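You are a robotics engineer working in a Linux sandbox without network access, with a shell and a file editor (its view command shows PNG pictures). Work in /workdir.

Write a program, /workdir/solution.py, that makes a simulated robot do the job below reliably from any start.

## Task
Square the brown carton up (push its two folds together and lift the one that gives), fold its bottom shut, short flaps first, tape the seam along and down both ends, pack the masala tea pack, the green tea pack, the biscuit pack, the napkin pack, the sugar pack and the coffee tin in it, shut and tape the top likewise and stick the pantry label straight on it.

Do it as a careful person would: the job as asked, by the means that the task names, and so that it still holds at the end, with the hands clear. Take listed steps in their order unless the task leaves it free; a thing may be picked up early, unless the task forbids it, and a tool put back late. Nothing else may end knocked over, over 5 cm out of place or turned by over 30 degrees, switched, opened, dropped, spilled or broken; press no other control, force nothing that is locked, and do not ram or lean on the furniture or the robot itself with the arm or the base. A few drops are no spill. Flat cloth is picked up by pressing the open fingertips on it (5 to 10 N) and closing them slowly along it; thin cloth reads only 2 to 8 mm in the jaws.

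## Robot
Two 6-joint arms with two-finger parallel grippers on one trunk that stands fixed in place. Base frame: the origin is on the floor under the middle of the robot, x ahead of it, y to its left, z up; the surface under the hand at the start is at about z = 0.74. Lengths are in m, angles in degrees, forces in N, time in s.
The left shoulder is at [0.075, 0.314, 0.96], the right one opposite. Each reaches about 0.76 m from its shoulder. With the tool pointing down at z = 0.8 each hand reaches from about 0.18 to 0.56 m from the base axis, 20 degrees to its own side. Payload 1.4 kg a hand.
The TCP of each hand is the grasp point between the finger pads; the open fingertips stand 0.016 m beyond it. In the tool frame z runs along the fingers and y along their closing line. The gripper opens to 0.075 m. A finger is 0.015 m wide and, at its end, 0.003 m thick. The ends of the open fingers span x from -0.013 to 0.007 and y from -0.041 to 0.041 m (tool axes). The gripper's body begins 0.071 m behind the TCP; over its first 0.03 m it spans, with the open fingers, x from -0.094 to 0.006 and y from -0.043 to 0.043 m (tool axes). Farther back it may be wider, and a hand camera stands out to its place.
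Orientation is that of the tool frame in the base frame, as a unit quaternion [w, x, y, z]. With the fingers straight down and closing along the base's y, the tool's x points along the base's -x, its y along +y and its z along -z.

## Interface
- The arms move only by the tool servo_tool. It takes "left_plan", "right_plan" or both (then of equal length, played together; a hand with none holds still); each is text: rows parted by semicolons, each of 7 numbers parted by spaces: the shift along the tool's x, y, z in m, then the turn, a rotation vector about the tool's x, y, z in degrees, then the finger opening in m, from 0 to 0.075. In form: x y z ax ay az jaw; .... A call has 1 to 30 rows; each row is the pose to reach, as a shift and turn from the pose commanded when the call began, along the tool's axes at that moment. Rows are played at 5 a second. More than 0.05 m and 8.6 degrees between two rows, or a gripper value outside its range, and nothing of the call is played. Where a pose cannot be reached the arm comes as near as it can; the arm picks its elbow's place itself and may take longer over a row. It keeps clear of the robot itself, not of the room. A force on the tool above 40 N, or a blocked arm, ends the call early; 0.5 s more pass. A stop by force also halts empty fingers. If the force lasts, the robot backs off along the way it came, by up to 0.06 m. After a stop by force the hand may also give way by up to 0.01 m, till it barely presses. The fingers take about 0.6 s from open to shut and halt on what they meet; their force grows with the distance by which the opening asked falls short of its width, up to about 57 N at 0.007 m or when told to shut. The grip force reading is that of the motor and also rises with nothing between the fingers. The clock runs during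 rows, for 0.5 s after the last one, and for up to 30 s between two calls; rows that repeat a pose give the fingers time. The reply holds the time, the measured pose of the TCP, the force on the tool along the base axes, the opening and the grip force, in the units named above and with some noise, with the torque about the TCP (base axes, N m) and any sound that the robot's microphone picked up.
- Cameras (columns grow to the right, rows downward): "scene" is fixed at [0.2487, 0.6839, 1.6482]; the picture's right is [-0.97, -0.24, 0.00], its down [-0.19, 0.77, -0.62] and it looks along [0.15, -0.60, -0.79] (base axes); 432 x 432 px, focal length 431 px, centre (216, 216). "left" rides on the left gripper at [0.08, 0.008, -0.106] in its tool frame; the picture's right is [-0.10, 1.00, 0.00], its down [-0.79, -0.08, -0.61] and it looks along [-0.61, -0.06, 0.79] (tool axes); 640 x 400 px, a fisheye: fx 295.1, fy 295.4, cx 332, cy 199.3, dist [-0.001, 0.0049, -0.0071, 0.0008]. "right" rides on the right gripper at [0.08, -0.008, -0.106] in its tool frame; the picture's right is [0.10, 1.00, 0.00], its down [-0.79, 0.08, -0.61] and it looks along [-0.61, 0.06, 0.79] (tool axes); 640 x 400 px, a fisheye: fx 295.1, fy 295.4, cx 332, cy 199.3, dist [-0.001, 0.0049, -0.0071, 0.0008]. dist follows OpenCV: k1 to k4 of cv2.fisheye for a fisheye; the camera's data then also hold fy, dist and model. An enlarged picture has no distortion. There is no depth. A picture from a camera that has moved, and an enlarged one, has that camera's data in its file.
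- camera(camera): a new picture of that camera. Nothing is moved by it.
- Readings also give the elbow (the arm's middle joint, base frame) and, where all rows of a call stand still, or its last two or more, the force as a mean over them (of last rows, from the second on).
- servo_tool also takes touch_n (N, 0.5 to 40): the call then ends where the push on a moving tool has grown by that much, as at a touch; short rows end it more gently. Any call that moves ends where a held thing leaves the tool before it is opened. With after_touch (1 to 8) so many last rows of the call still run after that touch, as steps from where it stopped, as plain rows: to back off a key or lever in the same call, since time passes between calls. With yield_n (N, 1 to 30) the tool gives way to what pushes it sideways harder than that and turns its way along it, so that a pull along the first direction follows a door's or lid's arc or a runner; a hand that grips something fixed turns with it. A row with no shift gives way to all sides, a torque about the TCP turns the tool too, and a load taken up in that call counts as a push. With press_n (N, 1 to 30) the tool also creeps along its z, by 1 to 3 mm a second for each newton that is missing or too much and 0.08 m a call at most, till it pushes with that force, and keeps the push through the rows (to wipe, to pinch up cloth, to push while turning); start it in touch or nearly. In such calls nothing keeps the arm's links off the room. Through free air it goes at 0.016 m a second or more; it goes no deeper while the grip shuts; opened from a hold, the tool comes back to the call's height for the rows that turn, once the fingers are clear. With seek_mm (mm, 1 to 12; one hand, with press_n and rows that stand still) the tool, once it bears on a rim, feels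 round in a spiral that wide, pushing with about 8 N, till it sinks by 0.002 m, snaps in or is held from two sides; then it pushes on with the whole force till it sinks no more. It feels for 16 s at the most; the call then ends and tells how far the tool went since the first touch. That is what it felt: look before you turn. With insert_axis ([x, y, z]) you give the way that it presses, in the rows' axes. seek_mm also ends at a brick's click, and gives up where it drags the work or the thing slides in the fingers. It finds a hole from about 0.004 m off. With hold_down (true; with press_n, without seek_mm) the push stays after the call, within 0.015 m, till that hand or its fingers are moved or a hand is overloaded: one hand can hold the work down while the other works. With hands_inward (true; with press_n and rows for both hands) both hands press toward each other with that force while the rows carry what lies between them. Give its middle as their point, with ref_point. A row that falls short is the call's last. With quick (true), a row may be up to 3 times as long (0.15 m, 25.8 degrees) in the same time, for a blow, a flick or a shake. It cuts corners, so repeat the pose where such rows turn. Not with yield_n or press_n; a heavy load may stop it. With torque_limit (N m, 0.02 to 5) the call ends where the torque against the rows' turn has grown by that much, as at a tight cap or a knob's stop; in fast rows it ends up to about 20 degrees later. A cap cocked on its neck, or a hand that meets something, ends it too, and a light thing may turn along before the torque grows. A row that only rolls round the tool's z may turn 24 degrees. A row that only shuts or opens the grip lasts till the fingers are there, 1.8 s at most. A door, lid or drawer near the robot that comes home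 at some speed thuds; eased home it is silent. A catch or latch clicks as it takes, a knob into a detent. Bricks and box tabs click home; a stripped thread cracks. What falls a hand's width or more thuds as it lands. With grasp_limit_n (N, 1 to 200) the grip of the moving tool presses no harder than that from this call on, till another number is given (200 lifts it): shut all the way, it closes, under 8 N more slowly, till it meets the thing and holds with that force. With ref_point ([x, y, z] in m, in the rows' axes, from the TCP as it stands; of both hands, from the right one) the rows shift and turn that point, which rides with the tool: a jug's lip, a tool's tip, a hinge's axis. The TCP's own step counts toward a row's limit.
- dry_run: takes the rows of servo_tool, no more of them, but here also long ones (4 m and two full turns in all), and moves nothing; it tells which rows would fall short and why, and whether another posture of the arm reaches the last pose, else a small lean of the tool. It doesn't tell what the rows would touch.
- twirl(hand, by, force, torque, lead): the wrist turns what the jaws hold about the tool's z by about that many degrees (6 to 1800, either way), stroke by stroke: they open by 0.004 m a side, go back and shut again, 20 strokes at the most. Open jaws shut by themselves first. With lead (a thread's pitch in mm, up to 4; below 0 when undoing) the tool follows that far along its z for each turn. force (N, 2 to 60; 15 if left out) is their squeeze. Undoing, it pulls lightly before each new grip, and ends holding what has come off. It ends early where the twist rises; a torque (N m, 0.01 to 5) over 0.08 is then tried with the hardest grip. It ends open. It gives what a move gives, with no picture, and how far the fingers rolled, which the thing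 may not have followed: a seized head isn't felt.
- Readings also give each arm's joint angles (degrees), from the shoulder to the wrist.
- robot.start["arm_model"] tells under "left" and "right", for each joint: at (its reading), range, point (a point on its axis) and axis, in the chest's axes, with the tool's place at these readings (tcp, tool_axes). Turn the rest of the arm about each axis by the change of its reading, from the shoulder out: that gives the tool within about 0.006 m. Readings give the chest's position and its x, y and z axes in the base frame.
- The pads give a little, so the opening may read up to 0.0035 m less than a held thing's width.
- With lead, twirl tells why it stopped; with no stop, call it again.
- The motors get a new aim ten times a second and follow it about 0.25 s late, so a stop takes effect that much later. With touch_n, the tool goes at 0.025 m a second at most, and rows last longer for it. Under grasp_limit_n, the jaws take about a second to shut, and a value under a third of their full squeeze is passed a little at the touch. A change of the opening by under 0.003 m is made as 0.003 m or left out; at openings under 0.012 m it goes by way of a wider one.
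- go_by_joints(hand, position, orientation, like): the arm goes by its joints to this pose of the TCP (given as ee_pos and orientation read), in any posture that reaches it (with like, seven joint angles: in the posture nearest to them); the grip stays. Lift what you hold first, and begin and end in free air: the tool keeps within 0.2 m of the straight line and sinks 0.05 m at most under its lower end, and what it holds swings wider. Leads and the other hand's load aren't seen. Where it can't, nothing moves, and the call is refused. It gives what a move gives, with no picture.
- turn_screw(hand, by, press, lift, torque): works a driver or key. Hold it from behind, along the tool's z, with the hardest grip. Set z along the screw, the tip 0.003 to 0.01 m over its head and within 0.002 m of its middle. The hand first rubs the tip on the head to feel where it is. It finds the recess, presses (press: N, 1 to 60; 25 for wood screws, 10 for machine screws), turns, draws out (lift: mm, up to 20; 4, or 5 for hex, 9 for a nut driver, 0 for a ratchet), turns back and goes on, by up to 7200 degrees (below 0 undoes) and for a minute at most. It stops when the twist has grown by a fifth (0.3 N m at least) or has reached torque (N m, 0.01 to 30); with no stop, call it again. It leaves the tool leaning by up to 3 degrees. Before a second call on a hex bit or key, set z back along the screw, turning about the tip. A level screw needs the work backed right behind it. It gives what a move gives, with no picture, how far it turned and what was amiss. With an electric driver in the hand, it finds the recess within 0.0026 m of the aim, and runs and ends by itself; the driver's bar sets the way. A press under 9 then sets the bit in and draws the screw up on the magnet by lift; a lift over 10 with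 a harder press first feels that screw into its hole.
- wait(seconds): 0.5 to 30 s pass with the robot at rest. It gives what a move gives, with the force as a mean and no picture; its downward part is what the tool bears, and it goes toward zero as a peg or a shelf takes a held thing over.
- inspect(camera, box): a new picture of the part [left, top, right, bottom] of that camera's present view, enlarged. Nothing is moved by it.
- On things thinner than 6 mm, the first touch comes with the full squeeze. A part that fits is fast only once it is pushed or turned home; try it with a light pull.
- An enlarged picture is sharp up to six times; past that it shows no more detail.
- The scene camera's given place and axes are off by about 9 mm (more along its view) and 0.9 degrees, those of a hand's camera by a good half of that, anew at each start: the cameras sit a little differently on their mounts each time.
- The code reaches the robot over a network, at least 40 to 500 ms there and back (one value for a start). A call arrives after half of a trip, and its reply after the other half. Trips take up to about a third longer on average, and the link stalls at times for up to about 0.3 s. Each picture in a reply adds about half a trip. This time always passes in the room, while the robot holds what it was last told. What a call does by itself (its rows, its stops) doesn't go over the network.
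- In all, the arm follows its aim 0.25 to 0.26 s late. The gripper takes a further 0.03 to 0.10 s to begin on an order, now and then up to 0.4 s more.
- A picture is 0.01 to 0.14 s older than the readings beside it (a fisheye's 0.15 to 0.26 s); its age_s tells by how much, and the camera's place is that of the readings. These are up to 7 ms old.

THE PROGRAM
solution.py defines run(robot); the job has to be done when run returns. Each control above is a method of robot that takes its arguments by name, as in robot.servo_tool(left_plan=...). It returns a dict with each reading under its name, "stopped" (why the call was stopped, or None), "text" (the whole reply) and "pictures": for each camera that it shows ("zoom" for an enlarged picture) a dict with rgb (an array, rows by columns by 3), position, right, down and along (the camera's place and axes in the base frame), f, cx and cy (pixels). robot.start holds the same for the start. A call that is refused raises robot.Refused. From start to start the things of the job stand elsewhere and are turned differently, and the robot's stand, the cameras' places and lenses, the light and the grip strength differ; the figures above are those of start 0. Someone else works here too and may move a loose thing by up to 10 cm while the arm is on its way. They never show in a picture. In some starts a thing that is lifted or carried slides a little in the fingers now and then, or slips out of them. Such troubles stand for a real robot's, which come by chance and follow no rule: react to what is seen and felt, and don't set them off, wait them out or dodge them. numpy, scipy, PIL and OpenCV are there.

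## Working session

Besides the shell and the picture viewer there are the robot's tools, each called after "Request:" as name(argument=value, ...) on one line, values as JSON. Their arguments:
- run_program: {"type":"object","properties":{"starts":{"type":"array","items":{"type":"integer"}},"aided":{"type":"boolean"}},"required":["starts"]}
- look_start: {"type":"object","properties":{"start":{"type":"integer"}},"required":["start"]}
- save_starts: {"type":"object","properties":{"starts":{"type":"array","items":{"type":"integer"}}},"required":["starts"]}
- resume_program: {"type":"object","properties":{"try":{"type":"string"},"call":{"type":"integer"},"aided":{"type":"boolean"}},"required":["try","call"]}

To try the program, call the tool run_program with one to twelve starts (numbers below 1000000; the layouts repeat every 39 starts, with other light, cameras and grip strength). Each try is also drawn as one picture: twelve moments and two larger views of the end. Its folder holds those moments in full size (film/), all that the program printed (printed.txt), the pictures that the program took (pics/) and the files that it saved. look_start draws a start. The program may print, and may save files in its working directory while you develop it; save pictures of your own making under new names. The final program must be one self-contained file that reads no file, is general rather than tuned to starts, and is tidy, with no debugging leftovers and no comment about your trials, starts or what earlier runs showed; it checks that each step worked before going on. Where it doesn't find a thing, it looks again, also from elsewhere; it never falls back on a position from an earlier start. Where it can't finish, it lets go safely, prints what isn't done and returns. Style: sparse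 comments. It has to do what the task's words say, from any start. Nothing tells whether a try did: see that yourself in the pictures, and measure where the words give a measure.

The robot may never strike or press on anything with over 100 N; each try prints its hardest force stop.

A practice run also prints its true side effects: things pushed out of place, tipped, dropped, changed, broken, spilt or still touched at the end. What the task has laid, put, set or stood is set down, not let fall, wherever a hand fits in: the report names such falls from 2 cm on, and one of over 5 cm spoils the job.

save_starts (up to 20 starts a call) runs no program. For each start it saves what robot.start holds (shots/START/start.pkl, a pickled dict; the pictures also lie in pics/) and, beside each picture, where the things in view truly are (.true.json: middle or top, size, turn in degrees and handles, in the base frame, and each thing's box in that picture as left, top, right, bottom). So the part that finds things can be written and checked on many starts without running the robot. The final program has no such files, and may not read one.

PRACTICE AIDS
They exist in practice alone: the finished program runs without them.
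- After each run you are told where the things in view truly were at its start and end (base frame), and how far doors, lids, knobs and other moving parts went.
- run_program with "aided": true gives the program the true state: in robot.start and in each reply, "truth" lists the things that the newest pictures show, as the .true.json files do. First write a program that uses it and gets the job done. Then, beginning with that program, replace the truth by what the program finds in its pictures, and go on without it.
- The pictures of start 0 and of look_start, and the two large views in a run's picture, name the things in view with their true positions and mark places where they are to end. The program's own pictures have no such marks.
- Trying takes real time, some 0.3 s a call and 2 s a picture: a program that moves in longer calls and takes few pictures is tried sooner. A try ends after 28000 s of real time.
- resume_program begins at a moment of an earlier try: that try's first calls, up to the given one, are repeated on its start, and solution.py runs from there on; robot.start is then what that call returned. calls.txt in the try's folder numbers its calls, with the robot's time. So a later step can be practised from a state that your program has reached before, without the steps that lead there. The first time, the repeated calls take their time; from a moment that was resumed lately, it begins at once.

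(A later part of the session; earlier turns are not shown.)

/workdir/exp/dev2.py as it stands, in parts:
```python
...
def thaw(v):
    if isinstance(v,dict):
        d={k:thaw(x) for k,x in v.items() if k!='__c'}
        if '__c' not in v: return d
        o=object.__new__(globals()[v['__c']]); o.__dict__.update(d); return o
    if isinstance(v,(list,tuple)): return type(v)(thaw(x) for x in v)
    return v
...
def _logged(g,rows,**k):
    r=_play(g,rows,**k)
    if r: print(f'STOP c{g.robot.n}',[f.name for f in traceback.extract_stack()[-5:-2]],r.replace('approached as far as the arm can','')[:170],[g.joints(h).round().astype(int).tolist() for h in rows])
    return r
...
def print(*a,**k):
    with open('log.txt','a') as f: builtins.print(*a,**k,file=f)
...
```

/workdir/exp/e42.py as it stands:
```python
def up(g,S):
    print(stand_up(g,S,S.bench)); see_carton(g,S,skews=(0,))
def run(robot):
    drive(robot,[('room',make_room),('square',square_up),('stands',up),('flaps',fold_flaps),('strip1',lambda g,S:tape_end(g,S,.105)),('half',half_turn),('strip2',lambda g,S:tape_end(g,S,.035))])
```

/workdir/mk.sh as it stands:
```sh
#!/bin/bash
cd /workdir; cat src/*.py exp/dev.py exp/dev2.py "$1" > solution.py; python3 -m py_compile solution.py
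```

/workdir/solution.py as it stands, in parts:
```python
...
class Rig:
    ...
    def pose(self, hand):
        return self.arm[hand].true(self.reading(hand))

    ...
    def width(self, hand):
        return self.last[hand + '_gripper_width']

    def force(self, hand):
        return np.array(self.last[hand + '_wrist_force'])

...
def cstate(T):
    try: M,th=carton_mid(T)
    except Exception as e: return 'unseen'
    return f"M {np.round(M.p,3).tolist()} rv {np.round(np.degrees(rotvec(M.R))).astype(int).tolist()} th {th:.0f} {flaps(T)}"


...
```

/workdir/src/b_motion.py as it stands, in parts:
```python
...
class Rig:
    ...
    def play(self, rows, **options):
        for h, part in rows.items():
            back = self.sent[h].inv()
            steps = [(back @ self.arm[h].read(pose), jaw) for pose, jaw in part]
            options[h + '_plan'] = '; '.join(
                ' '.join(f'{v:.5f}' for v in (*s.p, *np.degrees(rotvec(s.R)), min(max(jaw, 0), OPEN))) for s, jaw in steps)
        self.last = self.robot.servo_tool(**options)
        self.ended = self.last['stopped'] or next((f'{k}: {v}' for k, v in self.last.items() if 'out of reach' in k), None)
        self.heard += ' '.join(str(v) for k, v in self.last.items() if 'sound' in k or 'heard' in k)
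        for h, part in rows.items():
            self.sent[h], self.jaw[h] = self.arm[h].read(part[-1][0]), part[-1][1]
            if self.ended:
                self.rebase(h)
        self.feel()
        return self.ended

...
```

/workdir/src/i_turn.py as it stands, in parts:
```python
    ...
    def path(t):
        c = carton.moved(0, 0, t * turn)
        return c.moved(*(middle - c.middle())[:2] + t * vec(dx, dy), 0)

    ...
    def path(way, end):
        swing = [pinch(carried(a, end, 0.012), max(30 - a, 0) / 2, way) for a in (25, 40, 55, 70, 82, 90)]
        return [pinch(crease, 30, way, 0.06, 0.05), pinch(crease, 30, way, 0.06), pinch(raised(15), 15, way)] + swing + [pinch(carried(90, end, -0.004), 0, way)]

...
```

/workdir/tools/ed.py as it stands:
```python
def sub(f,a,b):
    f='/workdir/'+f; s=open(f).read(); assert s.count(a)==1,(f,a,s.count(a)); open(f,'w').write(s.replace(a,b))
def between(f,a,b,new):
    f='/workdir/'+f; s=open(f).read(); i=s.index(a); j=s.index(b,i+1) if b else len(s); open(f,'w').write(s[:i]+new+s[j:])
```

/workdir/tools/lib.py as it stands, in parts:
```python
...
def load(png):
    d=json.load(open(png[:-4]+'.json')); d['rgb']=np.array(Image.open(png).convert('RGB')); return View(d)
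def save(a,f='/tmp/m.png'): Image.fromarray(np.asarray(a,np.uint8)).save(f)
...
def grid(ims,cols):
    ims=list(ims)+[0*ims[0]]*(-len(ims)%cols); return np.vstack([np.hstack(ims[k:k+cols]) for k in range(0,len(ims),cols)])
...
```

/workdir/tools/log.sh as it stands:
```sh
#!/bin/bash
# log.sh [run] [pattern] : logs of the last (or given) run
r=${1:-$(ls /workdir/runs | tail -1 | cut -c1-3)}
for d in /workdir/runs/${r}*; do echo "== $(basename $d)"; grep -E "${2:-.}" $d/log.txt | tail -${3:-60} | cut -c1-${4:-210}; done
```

Request:
resume_program(try="079_start22", call=310, aided=true)

```text
start 22: the program ran to its end; ended at 936 s after 114 calls; force stops 0; side effects: none; picture: runs/080_start22/film.png
truly, at the start (base frame, m): masala tea pack middle [0.262, 0.278, 0.76], turned 20.0 degrees; brown carton inside top [0.37, 0.083, 0.828], turned -118.0 degrees; green tea pack middle [0.305, 0.399, 0.76], turned -102.0 degrees; biscuit pack middle [0.47, 0.269, 0.755], turned 77.0 degrees; napkin pack middle [0.578, 0.314, 0.753], turned 2.0 degrees; sugar pack middle [0.415, 0.375, 0.757], turned -99.0 degrees; coffee tin middle [0.554, 0.389, 0.76], turned 28.0 degrees; pantry label middle [0.66, -0.217, 0.815], turned -95.0 degrees; brown carton back bottom flap middle [0.248, -0.045, 0.752], turned to 0.0 degrees (shut 90.0, open 0.0); brown carton back wall middle [0.331, -0.088, 0.752], turned to 178.0 degrees (shut 90.0, open 0.0); brown carton front bottom flap middle [0.327, 0.106, 0.742], turned to 0.0 degrees (shut 90.0, open 0.0); brown carton left bottom flap middle [0.349, 0.139, 0.749], turned to 0.0 degrees (shut 90.0, open 0.0); brown carton back top flap middle [0.414, -0.132, 0.752], turned to 0.0 degrees (shut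 90.0, open 0.0); brown carton left wall middle [0.429, 0.097, 0.749], turned to 2.0 degrees (shut 90.0, open 0.0); brown carton front top flap middle [0.493, 0.018, 0.742], turned to 0.0 degrees (shut 90.0, open 0.0); brown carton left top flap middle [0.508, 0.056, 0.749], turned to 0.0 degrees (shut 90.0, open 0.0)
truly, at the end (base frame, m): brown carton middle [0.447, 0.011, 0.869], turned -171.0 degrees; masala tea pack middle [0.262, 0.278, 0.76], turned 20.0 degrees; green tea pack middle [0.305, 0.399, 0.76], turned -102.0 degrees; biscuit pack middle [0.47, 0.269, 0.755], turned 77.0 degrees; napkin pack middle [0.578, 0.314, 0.753], turned 2.0 degrees; sugar pack middle [0.415, 0.375, 0.757], turned -99.0 degrees; coffee tin middle [0.554, 0.389, 0.76], turned 28.0 degrees; pantry label middle [0.66, -0.217, 0.815], turned -95.0 degrees; red tape gun middle [0.43, -0.437, 0.769], turned 37.0 degrees; brown carton right top flap middle [0.344, 0.086, 0.996], turned to -1.1 degrees (shut 90.0, open 0.0); brown carton front top flap middle [0.433, 0.104, 0.869], turned to -0.5 degrees (shut 90.0, open 0.0); brown carton back top flap middle [0.26, 0.077, 0.868], turned to -0.6 degrees (shut 90.0, open 0.0); brown carton right bottom flap middle [0.364, -0.049, 0.952], turned to 89.9 degrees (shut 90.0, open 0.0); brown carton back bottom flap middle [0.325, -0.059, 0.87], turned to 90.1 degrees (shut 90.0, open 0.0); brown carton front bottom flap middle [0.412, -0.046, 0.867], turned to 90.1 degrees (shut 90.0, open 0.0)
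truly, parts that move: brown carton back bottom flap turns from 90 (shut) to 0 (open) degrees: 0 at the start, -3.3 to 90.3 on the way, 90.1 at the end; brown carton back wall turns from 90 (shut) to 0 (open) degrees: 178 at the start, 88 to 178 on the way, 91.7 at the end; brown carton front bottom flap turns from 90 (shut) to 0 (open) degrees: 0 at the start, -1.5 to 90.3 on the way, 90.1 at the end; brown carton left bottom flap turns from 90 (shut) to 0 (open) degrees: 0 at the start, 0 to 145.5 on the way, 89.9 at the end; brown carton back top flap turns from 90 (shut) to 0 (open) degrees: 0 at the start, -1.7 to 2.9 on the way, -0.6 at the end; brown carton left wall turns from 90 (shut) to 0 (open) degrees: 2 at the start, 2 to 92 on the way, 88.3 at the end; brown carton front top flap turns from 90 (shut) to 0 (open) degrees: 0 at the start, -0.5 to 1.3 on the way, -0.5 at the end; brown carton left top flap turns from 90 (shut) to 0 (open) degrees: 0 at the start, 0 to 1 on the way, 1 at the end
FAILED half Failed('the carton does not stand as it should')
```

```bash
cd /workdir && tools/log.sh "" . 90 230 | grep -v "^fold"
```

```text
== 080_start22
resume (np.float64(0.00019999999999997797), '079_start22', 'flaps')
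t692 c317 grasp_gun True w 0.0218 gun [0.46, -0.396, 0.769] -4 err [4, -3] -1.0 
t716 c330 grasp_gun True w 0.0218 gun [0.444, -0.4, 0.769] 36 err [-6, 8] 1.0 
  shown a21 tcp[-71, -27, 8] true[-11, -235, 42] C[370, -33, 927] F [1, 0, -2]  
held True
  hold l F[0, 0, 14] w0.0459 r F[1, 1, -3] w0.0218 M [0.37, -0.033, 0.876] rv [2, 90, -1] th 88 bb=90 fb=90 lb=90 rb=90 
  [3, -174, -52] a21 tcp[-73, -28, 6] true[-9, -172, -55] C[370, -33, 927] F [-1, 0, -5]  
  [2, -155, -53] a22 tcp[-73, -28, 6] true[-7, -151, -55] C[370, -33, 927] F [1, -1, -5]  
  [3, -144, -56] a22 tcp[-73, -29, 6] true[-7, -142, -60] C[370, -33, 927] F [1, -2, -3]  
  [-1, -140, -55] a22 tcp[-72, -30, 7] true[-9, -142, -59] C[370, -33, 927] F [0, -8, -3]  
  [-6, -139, -42] a22 tcp[-72, -31, 6] true[-16, -141, -47] C[370, -33, 927] F [0, -7, -6]  
  [-2, -139, -23] a21 tcp[-72, -30, 7] true[-12, -141, -27] C[370, -33, 927] F [0, -8, -6] rip 
  [-1, -139, -15] a21 tcp[-71, -30, 7] true[-11, -141, -18] C[370, -33, 927] F [-1, -4, -6]  
  [-1, -139, -6] a22 tcp[-72, -30, 7] true[-9, -141, -10] C[370, -32, 927] F [-1, -6, -6] rip 
  [0, -139, 2] a21 tcp[-72, -30, 7] true[-10, -142, -3] C[370, -32, 927] F [-2, -4, -8]  
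  [-17, -97, 31] a21 tcp[-71, -30, 7] true[-27, -98, 29] C[370, -32, 927] F [0, 0, -6] rip 
  [-3, -107, 12] a22 tcp[-69, -25, 8] true[-9, -102, 14] C[370, -32, 927] F [-2, -1, 1] rip 
  [4, -96, 13] a22 tcp[-69, -25, 8] true[-1, -92, 14] C[370, -32, 927] F [-2, -1, 0]  
  [6, -49, 13] a22 tcp[-69, -26, 8] true[-2, -47, 14] C[370, -32, 927] F [0, -3, 1] rip 
  [4, -3, 13] a22 tcp[-69, -25, 7] true[-3, 1, 14] C[370, -32, 927] F [-1, -2, 2] rip 
  [2, 34, 13] a22 tcp[-69, -26, 8] true[-5, 38, 14] C[370, -32, 927] F [-2, -4, 0] rip 
  [-1, 67, 13] a22 tcp[-69, -26, 8] true[-8, 69, 14] C[370, -32, 927] F [-1, -5, -1] rip 
  [0, 106, 13] a22 tcp[-68, -26, 8] true[-6, 110, 14] C[370, -32, 927] F [0, -3, 0] rip 
  cut a22 tcp[-71, -23, 7] true[-29, 111, 17] C[366, -62, 927] F [0, 4, -3]  
  down a22 tcp[-82, -19, -5] true[224, -307, -158] C[365, -70, 927] F [-1, 0, -2] snap 
t814 c373 see_carton q0.82 at [0.351, -0.077, 0.876] yaw -0.8 err [-13, -3, 0] -0.1 skew -4.0/-1.7 [92, 89, 86, 86] bb=90 fb=90 lb=90 rb=90 
[strip1 call 374 t=816 real 97]
t839 c383 see_carton q0.78 at [0.352, -0.014, 0.876] yaw -42.2 err [-12, 1, 0] 0.6 skew -4.0/-1.7 [92, 89, 86, 86] bb=90 fb=90 lb=90 rb=90 
t873 c394 see_carton q0.80 at [0.363, -0.03, 0.876] yaw -140.7 err [-8, -6, 0] 0.1 skew -4.0/-1.7 [92, 89, 86, 86] bb=90 fb=90 lb=90 rb=90 
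[('bring', 'see_carton(rig, scene, **free)'), ('w', 'r=f(*a,**k); s=say(r,*a,**k)'), ('see_carton', "raise Failed('the carton does not stand as it should')")] Failed('the carton does not stand as it should')
```

```bash
cd /workdir
tail -32 runs/080_start22/calls.txt | tr '\n' ';' | sed 's/servo_tool/sv/g'; ls runs/080_start22 runs/080_start22/film | tr '\n' ' '; python3 - <<'E'
import sys; sys.path.insert(0,'tools')
from lib import *
r='runs/080_start22/'
ims=[v.rgb for v in thaw(pickle.load(open(glob.glob(r+'grip_*')[0],'rb')))[0]]
for f in sorted(glob.glob(r+'carton_*'))[2:4]: ims+=[v.rgb for v in thaw(pickle.load(open(f,'rb')))[0]]
save(grid(ims,2))
E
```

```text
393 873.3 s camera;394 873.5 s camera;395 877.9 s sv;396 882.0 s sv;397 887.2 s sv;398 888.6 s sv;399 890.6 s sv;400 893.6 s sv;401 895.3 s sv;402 898.1 s sv;403 900.8 s sv;404 902.3 s sv;405 902.4 s camera;406 902.6 s camera;407 907.0 s sv;408 910.1 s sv;409 915.1 s sv;410 915.3 s camera;411 917.0 s sv;412 917.2 s camera;413 920.0 s sv;414 920.1 s camera;415 922.6 s sv;416 922.8 s camera;417 928.0 s sv;418 928.1 s camera;419 929.8 s sv;420 930.0 s camera;421 932.8 s sv;422 932.9 s camera;423 935.6 s sv;424 935.8 s camera;runs/080_start22: calls.txt carton_0373.pkl carton_0383.pkl carton_0394.pkl carton_0406.pkl carton_0424.pkl film film.png grip_0336.pkl log.txt mark_strip1.pkl marks.txt pics printed.txt solution.py  runs/080_start22/film: 00_320s.png 01_356s.png 02_415s.png 03_437s.png 04_492s.png 05_551s.png 06_611s.png 07_681s.png 08_756s.png 09_798s.png 10_889s.png 11_936s.png 
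```

View /tmp/m.png

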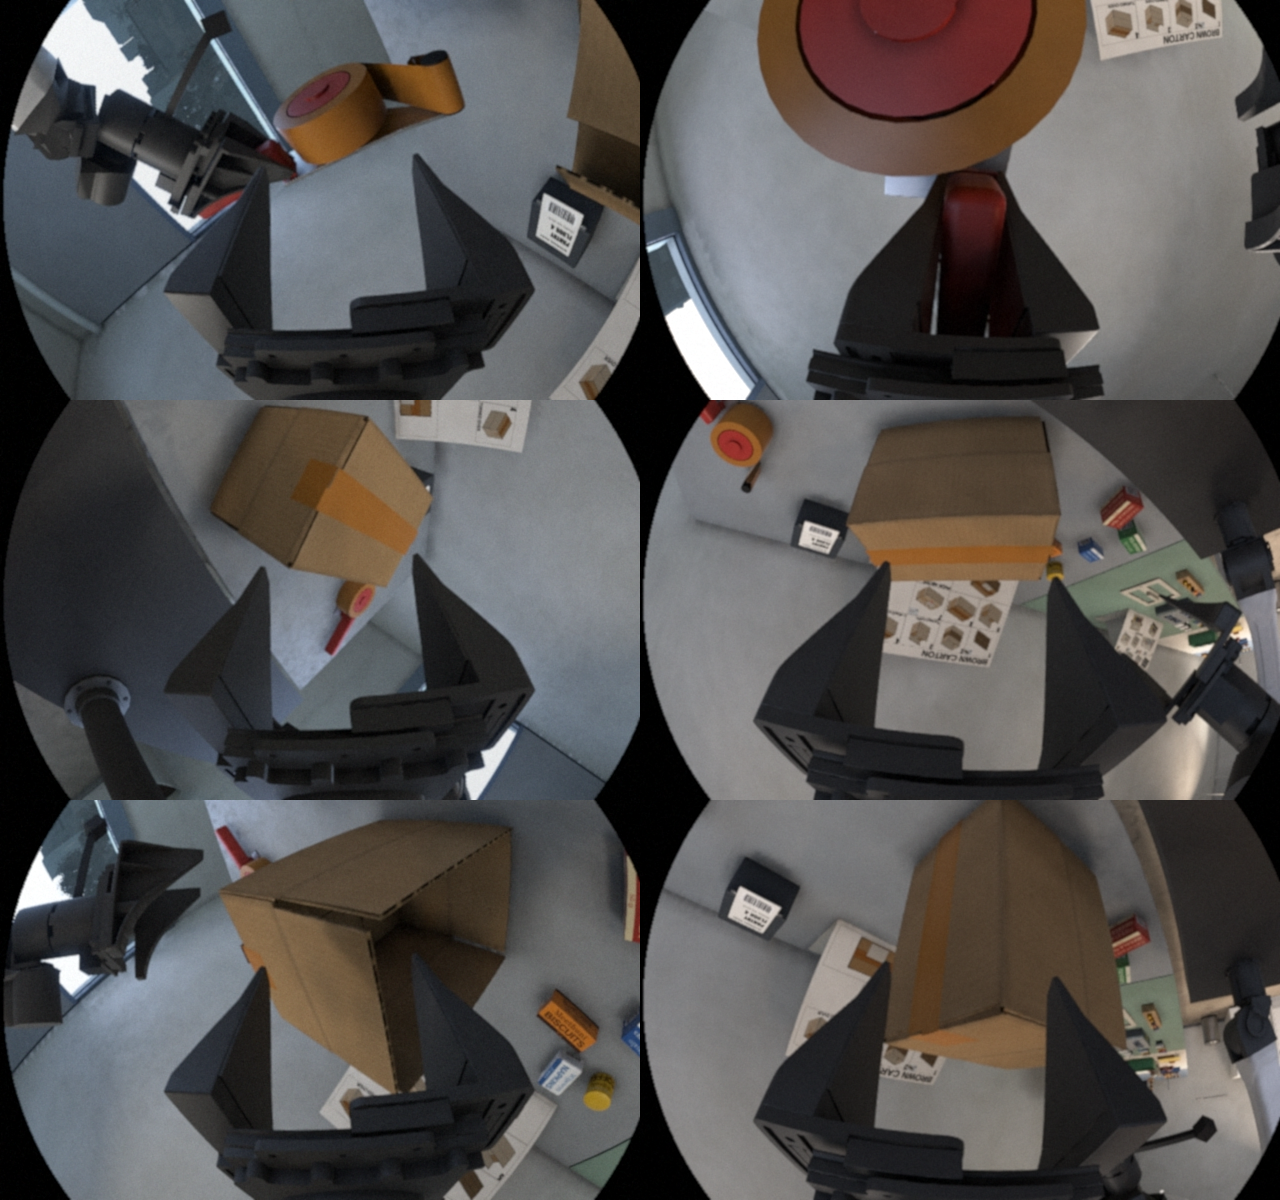

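```bash
cd /workdir && python3 - <<'E'
import sys; sys.path.insert(0,'tools')
from ed import *
sub('exp/dev2.py',"    if r: print(f'STOP","""    with open('trace.txt','a') as f: builtins.print(g.robot.n,f"t{g.last['clock']:.0f}",'>'.join([s.name for s in traceback.extract_stack()[-6:-2] if s.name not in('w','<lambda>')][-2:]),*[f"{h[0]}{np.round(1000*g.pose(h).p).astype(int).tolist()}F{np.round(g.force(h)).astype(int).tolist()}w{1000*g.width(h):.0f}".replace(' ','') for h in rows],cstate(g.robot.now),file=f)
    if r: print(f'STOP""")
E
./mk.sh exp/e42.py; sed -i 's/lambda g,S:tape_end(g,S,.035))\])/lambda g,S:tape_end(g,S,.035))],"half")/' solution.py
```

```text
(no output)
```

Request:
resume_program(try="080_start22", call=374, aided=true)

```text
start 22: the program ran to its end; ended at 940 s after 53 calls; force stops 0; side effects: none; picture: runs/081_start22/film.png
truly, at the start (base frame, m): masala tea pack middle [0.262, 0.278, 0.76], turned 20.0 degrees; brown carton inside top [0.37, 0.083, 0.828], turned -118.0 degrees; green tea pack middle [0.305, 0.399, 0.76], turned -102.0 degrees; biscuit pack middle [0.47, 0.269, 0.755], turned 77.0 degrees; napkin pack middle [0.578, 0.314, 0.753], turned 2.0 degrees; sugar pack middle [0.415, 0.375, 0.757], turned -99.0 degrees; coffee tin middle [0.554, 0.389, 0.76], turned 28.0 degrees; pantry label middle [0.66, -0.217, 0.815], turned -95.0 degrees; brown carton back bottom flap middle [0.248, -0.045, 0.752], turned to 0.0 degrees (shut 90.0, open 0.0); brown carton back wall middle [0.331, -0.088, 0.752], turned to 178.0 degrees (shut 90.0, open 0.0); brown carton front bottom flap middle [0.327, 0.106, 0.742], turned to 0.0 degrees (shut 90.0, open 0.0); brown carton left bottom flap middle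 [0.349, 0.139, 0.749], turned to 0.0 degrees (shut 90.0, open 0.0); brown carton back top flap middle [0.414, -0.132, 0.752], turned to 0.0 degrees (shut 90.0, open 0.0); brown carton left wall middle [0.429, 0.097, 0.749], turned to 2.0 degrees (shut 90.0, open 0.0); brown carton front top flap middle [0.493, 0.018, 0.742], turned to 0.0 degrees (shut 90.0, open 0.0); brown carton left top flap middle [0.508, 0.056, 0.749], turned to 0.0 degrees (shut 90.0, open 0.0)
truly, at the end (base frame, m): brown carton middle [0.489, -0.02, 0.869], turned -176.0 degrees; masala tea pack middle [0.262, 0.278, 0.76], turned 20.0 degrees; brown carton inside top [0.405, -0.071, 0.866], turned -176.0 degrees; green tea pack middle [0.305, 0.399, 0.76], turned -102.0 degrees; biscuit pack middle [0.47, 0.269, 0.755], turned 77.0 degrees; napkin pack middle [0.578, 0.314, 0.753], turned 2.0 degrees; sugar pack middle [0.415, 0.375, 0.757], turned -99.0 degrees; coffee tin middle [0.554, 0.389, 0.76], turned 28.0 degrees; pantry label middle [0.66, -0.217, 0.815], turned -95.0 degrees; red tape gun middle [0.43, -0.437, 0.769], turned 37.0 degrees; brown carton right bottom flap middle [0.401, -0.073, 0.952], turned to 89.9 degrees (shut 90.0, open 0.0); brown carton back bottom flap middle [0.362, -0.079, 0.87], turned to 90.2 degrees (shut 90.0, open 0.0); brown carton right top flap middle [0.393, 0.064, 0.995], turned to 0.2 degrees (shut 90.0, open 0.0); brown carton back top flap middle [0.309, 0.062, 0.868], turned to -0.5 degrees (shut 90.0, open 0.0); brown carton front bottom flap middle [0.449, -0.074, 0.867], turned to 90.1 degrees (shut 90.0, open 0.0); brown carton right wall middle [0.398, -0.026, 0.995], turned to 88.3 degrees (shut 90.0, open 0.0)
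truly, parts that move: brown carton back bottom flap turns from 90 (shut) to 0 (open) degrees: 0 at the start, 0 to 90.3 on the way, 90.2 at the end; brown carton back wall turns from 90 (shut) to 0 (open) degrees: 178 at the start, 91.7 to 178 on the way, 91.7 at the end; brown carton front bottom flap turns from 90 (shut) to 0 (open) degrees: 0 at the start, 0 to 90.3 on the way, 90.1 at the end; brown carton left bottom flap turns from 90 (shut) to 0 (open) degrees: 0 at the start, 0 to 90.1 on the way, 89.9 at the end; brown carton back top flap turns from 90 (shut) to 0 (open) degrees: 0 at the start, -0.5 to 0.8 on the way, -0.5 at the end; brown carton left wall turns from 90 (shut) to 0 (open) degrees: 2 at the start, 2 to 88.3 on the way, 88.3 at the end; brown carton front top flap turns from 90 (shut) to 0 (open) degrees: 0 at the start, -0.3 to 0.5 on the way, -0.3 at the end; brown carton left top flap turns from 90 (shut) to 0 (open) degrees: 0 at the start, 0 to 1.2 on the way, 1.2 at the end
FAILED half Failed('the carton does not stand as it should')
```

```bash
cd /workdir && tools/log.sh "" . 90 130; cut -c1-175 runs/081*/trace.txt | head -28 | tail -20
```

```text
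== 081_start22
resume (np.float64(0.00040000000000001146), '080_start22', 'strip1')
t839 c383 see_carton q0.78 at [0.351, -0.014, 0.876] yaw -43.2 err [-12, -2, 0] -0.7 skew -4.0/-1.7 [92, 89, 86, 86] bb=90 fb=90 l
t874 c395 see_carton q0.81 at [0.367, -0.031, 0.876] yaw -141.0 err [-8, -6, 0] 0.5 skew -4.0/-1.7 [92, 89, 86, 86] bb=90 fb=90 lb
[('bring', 'see_carton(rig, scene, **free)'), ('w', 'r=f(*a,**k); s=say(r,*a,**k)'), ('see_carton', "raise Failed('the carton does
385 t848 meet>travel l[259,81,883]F[-1,0,0]w0 M [0.363, -0.012, 0.875] rv [33, 86, -33] th 88 bb=90 fb=90 lb=90 rb=90
386 t849 meet>travel l[263,78,887]F[0,0,0]w0 M [0.363, -0.012, 0.875] rv [33, 86, -33] th 88 bb=90 fb=90 lb=90 rb=90
387 t853 meet>travel r[443,-114,895]F[-5,0,0]w0 M [0.363, -0.012, 0.875] rv [33, 85, -33] th 88 bb=90 fb=90 lb=90 rb=90
388 t854 meet>travel r[435,-112,887]F[-6,0,0]w0 M [0.363, -0.012, 0.875] rv [33, 86, -33] th 88 bb=90 fb=90 lb=90 rb=90
389 t856 bring>shove l[285,60,893]F[-3,4,1]w0 r[415,-94,883]F[-2,-2,1]w0 M [0.364, -0.015, 0.875] rv [34, 85, -34] th 88 bb=90 fb=90 lb=90 rb=90
390 t861 bring>shove l[425,36,898]F[2,3,0]w0 r[275,-96,887]F[1,-1,-2]w0 M [0.368, -0.034, 0.876] rv [104, 38, -105] th 88 bb=90 fb=90 lb=90 rb=90
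391 t862 bring>shove l[452,57,895]F[-9,1,-1]w0 r[249,-115,885]F[1,2,0]w0 M [0.368, -0.033, 0.875] rv [104, 38, -104] th 88 bb=90 fb=90 lb=90 rb=90
392 t869 overview>travel l[177,124,1055]F[1,0,1]w75 M [0.368, -0.033, 0.875] rv [104, 38, -104] th 88 bb=90 fb=90 lb=90 rb=90
393 t874 overview>travel r[145,-133,1079]F[-1,-2,-4]w75 M [0.375, -0.025, 0.875] rv [105, 37, -105] th 88 bb=90 fb=90 lb=90 rb=90
396 t879 meet>travel l[214,68,979]F[-1,0,0]w0 M [0.375, -0.025, 0.876] rv [105, 37, -105] th 88 bb=90 fb=90 rb=90
397 t883 meet>travel l[283,81,934]F[-1,3,10]w0 M [0.389, -0.026, 0.876] rv [106, 35, -106] th 88 bb=90 fb=90 rb=90
398 t884 meet>travel l[235,120,854]F[1,-1,1]w0 M [0.389, -0.026, 0.876] rv [106, 35, -106] th 88 bb=90 fb=90 rb=90
399 t890 meet>travel r[454,-145,938]F[-6,0,12]w0 M [0.4, -0.032, 0.886] rv [106, 40, -109] th 88 bb=90 fb=90 lb=90
400 t891 meet>travel r[489,-177,924]F[-1,-6,22]w0 M [0.436, -0.06, 0.91] rv [107, 57, -119] th 88 bb=90 fb=90 lb=90
401 t893 bring>shove l[263,94,859]F[-2,2,2]w0 r[445,-167,826]F[6,-1,-1]w0 M [0.427, -0.052, 0.868] rv [-56, -89, 87] th 88 bb=90 fb=90 lb=90 rb=90
402 t896 bring>shove l[324,129,848]F[-4,0,1]w0 r[339,-194,831]F[4,-1,-2]w0 M [0.427, -0.052, 0.869] rv [-56, -89, 87] th 88 bb=90 fb=90 lb=90 rb=90
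403 t898 bring>shove l[329,168,844]F[-3,-2,1]w0 r[336,-233,828]F[0,1,-2]w0 M [0.427, -0.052, 0.869] rv [-56, -89, 87] th 88 bb=90 fb=90 lb=90 rb=90
404 t900 overview>travel l[248,126,992]F[0,1,1]w75 M [0.427, -0.052, 0.868] rv [-56, -89, 87] th 88 bb=90 fb=90 lb=90 rb=90
405 t902 overview>travel l[251,121,1024]F[-1,0,-1]w75 M [0.427, -0.052, 0.868] rv [-56, -89, 87] th 88 bb=90 fb=90 lb=90 rb=90
406 t904 overview>travel r[256,-129,946]F[-1,-2,-1]w75 M [0.402, -0.025, 0.869] rv [-68, -74, 71] th 88 bb=90 fb=90 lb=90 rb=90
```

```bash
cd /workdir && wc -l src/*.py exp/dev.py exp/dev2.py exp/e42.py && cat exp/e42.py && cat src/b_motion.py
```

```text
   240 src/a_base.py
    42 src/a_view.py
   203 src/b_motion.py
   148 src/c_calibrate.py
   224 src/d_vision.py
    81 src/e_carton.py
   174 src/f_scene.py
   241 src/g_goods.py
   121 src/h_square.py
   125 src/i_turn.py
   140 src/j_flaps.py
   191 src/k_tape.py
    55 exp/dev.py
   132 exp/dev2.py
     4 exp/e42.py
  2121 total
def up(g,S):
    print(stand_up(g,S,S.bench)); see_carton(g,S,skews=(0,))
def run(robot):
    drive(robot,[('room',make_room),('square',square_up),('stands',up),('flaps',fold_flaps),('strip1',lambda g,S:tape_end(g,S,.105)),('half',half_turn),('strip2',lambda g,S:tape_end(g,S,.035))])


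FRAME = [(Pose([0.5, 0, TABLE - 0.1]), vec(0.45, 1, 0.1)), (Pose([0.0, 0, 0.872]), vec(0.158, 0.45, 0.023)),
         (Pose([-0.04, 0, 1.3]), vec(0.03, 0.04, 0.5))] + [(Pose([0.06, y, 0.95]), vec(0.05, 0.05, 0.06)) for y in (0.3, -0.3)]


class Failed(Exception):
    pass


class Rig:
    """Both arms: keeps the commanded poses and turns waypoints into rows."""

    def __init__(self, robot):
        self.robot = robot
        self.last, self.ended = robot.start, None
        chest = np.array(robot.start['chest position'])
        self.arm = {h: Arm(robot.start['arm_model'][h], chest) for h in HANDS}
        self.given = {h: self.reading(h).inv() @ View(robot.start['pictures'][h]).pose for h in HANDS}
        self.mount = dict(self.given)
        self.sent = {h: self.reading(h) for h in HANDS}
        self.cmd = {h: self.pose(h) for h in HANDS}
        self.jaw = {h: min(OPEN, self.width(h)) for h in HANDS}
        self.load, self.weight, self.heard = dict.fromkeys(HANDS), dict.fromkeys(HANDS), ''
        self.feel()

    def feel(self):
        self.balls = {h: self.arm[h].balls(self.joints(h), self.shape(h)) for h in HANDS}

    def pose(self, hand):
        return self.arm[hand].true(self.reading(hand))

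    def reading(self, hand):
        w, x, y, z = self.last[hand + '_orientation']
        return Pose(self.last[hand + '_ee_pos'], Rotation.from_quat([x, y, z, w]).as_matrix())

    def joints(self, hand):
        return self.arm[hand].solve(self.pose(hand))[0]

    def width(self, hand):
        return self.last[hand + '_gripper_width']

    def force(self, hand):
        return np.array(self.last[hand + '_wrist_force'])

    def move(self, left=None, right=None, speed=0.15, spin=40.0, **options):
        """Each hand gets a list of waypoints: a pose, an opening, or (pose, opening). Both lists are played in step."""
        plans = {h: p if isinstance(p, list) else [p] for h, p in (('left', left), ('right', right)) if p is not None}
        rows = {h: [] for h in plans}
        at = {h: (self.cmd[h], self.jaw[h]) for h in plans}
        for k in range(max(len(p) for p in plans.values())):
            goal, n = {}, 1
            for h, plan in plans.items():
                w = plan[k] if k < len(plan) else None
                goal[h] = at[h] if w is None else w if isinstance(w, tuple) else (w, at[h][1]) if isinstance(w, Pose) else (at[h][0], w)
                n = max(n, np.linalg.norm(goal[h][0].p - at[h][0].p) / (0.2 * min(speed, 0.235)),
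                        angle(goal[h][0].R, at[h][0].R) / (0.2 * min(spin, 41.0)))
            n = math.ceil(n - 1e-6)
            for h in plans:
                (a, ja), (b, jb) = at[h], goal[h]
                rows[h] += [(self.bearing(h, a.toward(b, i / n)), ja + (jb - ja) * i / n) for i in range(1, n + 1)]
            at = goal
        rows = self.smoothed(rows)
        total = len(next(iter(rows.values())))
        size = math.ceil(total / math.ceil(total / 30))
        for first in range(0, total, size):
            if self.play({h: r[first:first + size] for h, r in rows.items()}, **options):
                return self.ended
        self.cmd.update({h: self.arm[h].nearest(at[h][0]) for h in plans})
        return None

    def bearing(self, hand, pose):
        """The nearest command within reach that brings the hand, with what it carries, to this pose."""
        arm, weight = self.arm[hand], self.weight[hand]
        return arm.nearest(pose if weight is None else arm.braced(pose, [(pose @ weight[0], -weight[1] * Z)]))

    def smoothed(self, rows):
        """Splits the steps that have grown too long where a pose was out of reach."""
        out = {h: [(self.arm[h].true(self.sent[h]), None)] for h in rows}
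        for step in zip(*rows.values()):
            ends = {h: (out[h][-1][0], *row) for h, row in zip(rows, step)}
            n = math.ceil(max(max(np.linalg.norm(b.p - a.p) / 0.048, angle(a.R, b.R) / 8.3, 0.1) for a, b, _ in ends.values()))
            for h, (a, b, jaw) in ends.items():
                out[h] += [(a.toward(b, i / n), jaw) for i in range(1, n + 1)]
        return {h: r[1:] for h, r in out.items()}

    def play(self, rows, **options):
        for h, part in rows.items():
            back = self.sent[h].inv()
            steps = [(back @ self.arm[h].read(pose), jaw) for pose, jaw in part]
            options[h + '_plan'] = '; '.join(
                ' '.join(f'{v:.5f}' for v in (*s.p, *np.degrees(rotvec(s.R)), min(max(jaw, 0), OPEN))) for s, jaw in steps)
        self.last = self.robot.servo_tool(**options)
        self.ended = self.last['stopped'] or next((f'{k}: {v}' for k, v in self.last.items() if 'out of reach' in k), None)
        self.heard += ' '.join(str(v) for k, v in self.last.items() if 'sound' in k or 'heard' in k)
        for h, part in rows.items():
            self.sent[h], self.jaw[h] = self.arm[h].read(part[-1][0]), part[-1][1]
            if self.ended:
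                self.rebase(h)
        self.feel()
        return self.ended

    def rebase(self, hand):
        self.cmd[hand], self.sent[hand] = self.pose(hand), self.reading(hand)

    def shape(self, hand, jaw=None):
        own = hand_shape(self.jaw[hand] if jaw is None else jaw)
        return own if self.load[hand] is None else np.vstack([own, self.load[hand]])

    def room(self, hand, q, boxes, shape=None):
        """How far the arm at these joint angles stays from the boxes, the robot and the other arm."""
        other = HANDS[hand == 'left']
        balls = self.arm[hand].balls(q, self.shape(hand) if shape is None else shape)
        return min(gap(balls, boxes + FRAME), gap_between(balls, self.balls[other]) - 0.01)

    def clearance(self, hand, pose, boxes, jaw=0.0, tips=True):
        """The room that the hand has at this pose, or -1 out of reach. Its fingertips may be at the table."""
        q, reach = self.arm[hand].solve(pose)
        if reach < 4:
            return -1.0
        balls = self.arm[hand].balls(q, hand_shape(jaw))
        return min(gap(balls if tips else balls[18:], boxes), gap(balls[18:], FRAME))

    def travel(self, hand, goal, boxes, jaw=None, speed=0.2, spin=40.0):
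        """Goes to a pose by the joints, round whatever is in the way."""
        arm, jaw = self.arm[hand], self.jaw[hand] if jaw is None else jaw
        shape = self.shape(hand, max(jaw, self.jaw[hand]))
        a, b = (arm.within(arm.solve(p)[0], 1) for p in (self.cmd[hand], goal))
        ends = [self.room(hand, q, boxes, shape) - 0.003 for q in (a, b)]

        def steps(*way):
            return np.vstack([np.linspace(p, q, int(np.abs(q - p).max() / 4) + 2)[1:] for p, q in zip(way, way[1:])])

        def short(way, limit):
            worst = 0.0
            for q in steps(*way)[::-1]:
                wanted = min(0.025, *[end + 0.0006 * np.abs(q - p).max() for end, p in zip(ends, (a, b))])
                worst = max(worst, wanted - self.room(hand, q, boxes, shape))
                if worst > limit:
                    break
            return worst

        way, worst = (a, b), short((a, b), 1.0)
        random = np.random.default_rng(0)
        for k in range(400):
            if worst <= 0:
                break
            spread = (10 + k / 10) * random.normal(size=6) + vec(0, -0.5, -0.5, 0, 0, 0) * (10 + k / 10)
            vias = [(a + b) / 2 + spread] if k % 2 else [a + spread * random.random(), b + spread * random.random()]
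            trial = (a, *[arm.within(q, 3) for q in vias], b)
            if all(arm.margin(arm.chain(q)[0]) > 0 and q[2] > 35 for q in trial[1:-1]) and (lack := short(trial, worst)) < worst:
                way, worst = trial, lack
        if worst > 0.02:
            raise Failed(f'no free way for the {hand} hand')
        poses = [arm.chain(q)[0] for q in steps(*way)[1:-1:2]] + [goal]
        self.move(**{hand: [(p, jaw) for p in poses]}, speed=speed, spin=spin)
        astray = np.linalg.norm(self.pose(hand).p - goal.p) > 0.007 or angle(self.pose(hand).R, goal.R) > 2.5
        if astray and not self.ended and self.load[hand] is None:
            self.rebase(hand)
            self.move(**{hand: goal}, speed=0.08)
        return self.ended

    def settle(self, hand, goal, weights=(1, 1, 1), within=0.002):
        """Makes up for friction and sag till the hand stands at the goal. Returns what it added to the command."""
        for _ in range(3):
            miss = (goal.p - self.pose(hand).p) * weights
            if np.linalg.norm(miss) < within or np.linalg.norm(self.cmd[hand].p + miss - goal.p) > 0.03:
                break
            self.move(**{hand: self.cmd[hand].shifted(0.9 * miss)}, speed=0.05)
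        return self.cmd[hand].p - goal.p

    def wait(self, seconds):
        self.last = self.robot.wait(seconds=seconds)

    def touch(self, hand, direction, reach, step=0.005):
        """Steps along a direction till the hand no longer follows. False if nothing was met."""
        start, stuck = self.cmd[hand], 0.0
        for k in range(1, round(reach / step) + 1):
            before = self.pose(hand).p
            self.move(**{hand: start.shifted(k * step * direction)}, speed=0.05)
            went = (self.pose(hand).p - before) @ direction
            stuck = stuck + step - went if went < 0.5 * step else 0.0
            if self.ended or stuck > 0.0065 and k > 2:
                return True
        return False

    def look(self, hand):
        view = View(self.robot.camera(camera=hand)['pictures'][hand])
        view.hand, view.jaw, view.read = hand, self.width(hand), view.pose @ self.given[hand].inv()
        return self.place(view)

    def place(self, view):
        """Gives a hand's picture the true pose of its camera and a mask of what the gripper leaves free."""
        mount = self.mount[view.hand]
        view.pose = self.arm[view.hand].true(view.read) @ mount
        rows, columns = np.indices(view.rgb.shape[:2])
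        hidden = (np.hypot(columns - view.c[0], rows - view.c[1]) > 308).astype(np.uint8)
        fingers = finger_points(view.jaw)
        body = [(x, y, z) for x in (-0.098, 0.008) for y in np.linspace(-0.05, 0.05, 5) for z in (-0.068, -0.085, -0.16)]
        for part in [np.vstack([fingers[s * fingers[:, 1] > 0], (0.008, s * (view.jaw / 2 + 0.032), -0.058)]) for s in (1, -1)] + [body]:
            cv2.fillConvexPoly(hidden, cv2.convexHull(np.round(view.project(part, mount)).astype(np.int32)), 1)
        view.free = cv2.dilate(hidden, np.ones((7, 7), np.uint8)) == 0
        return view
```

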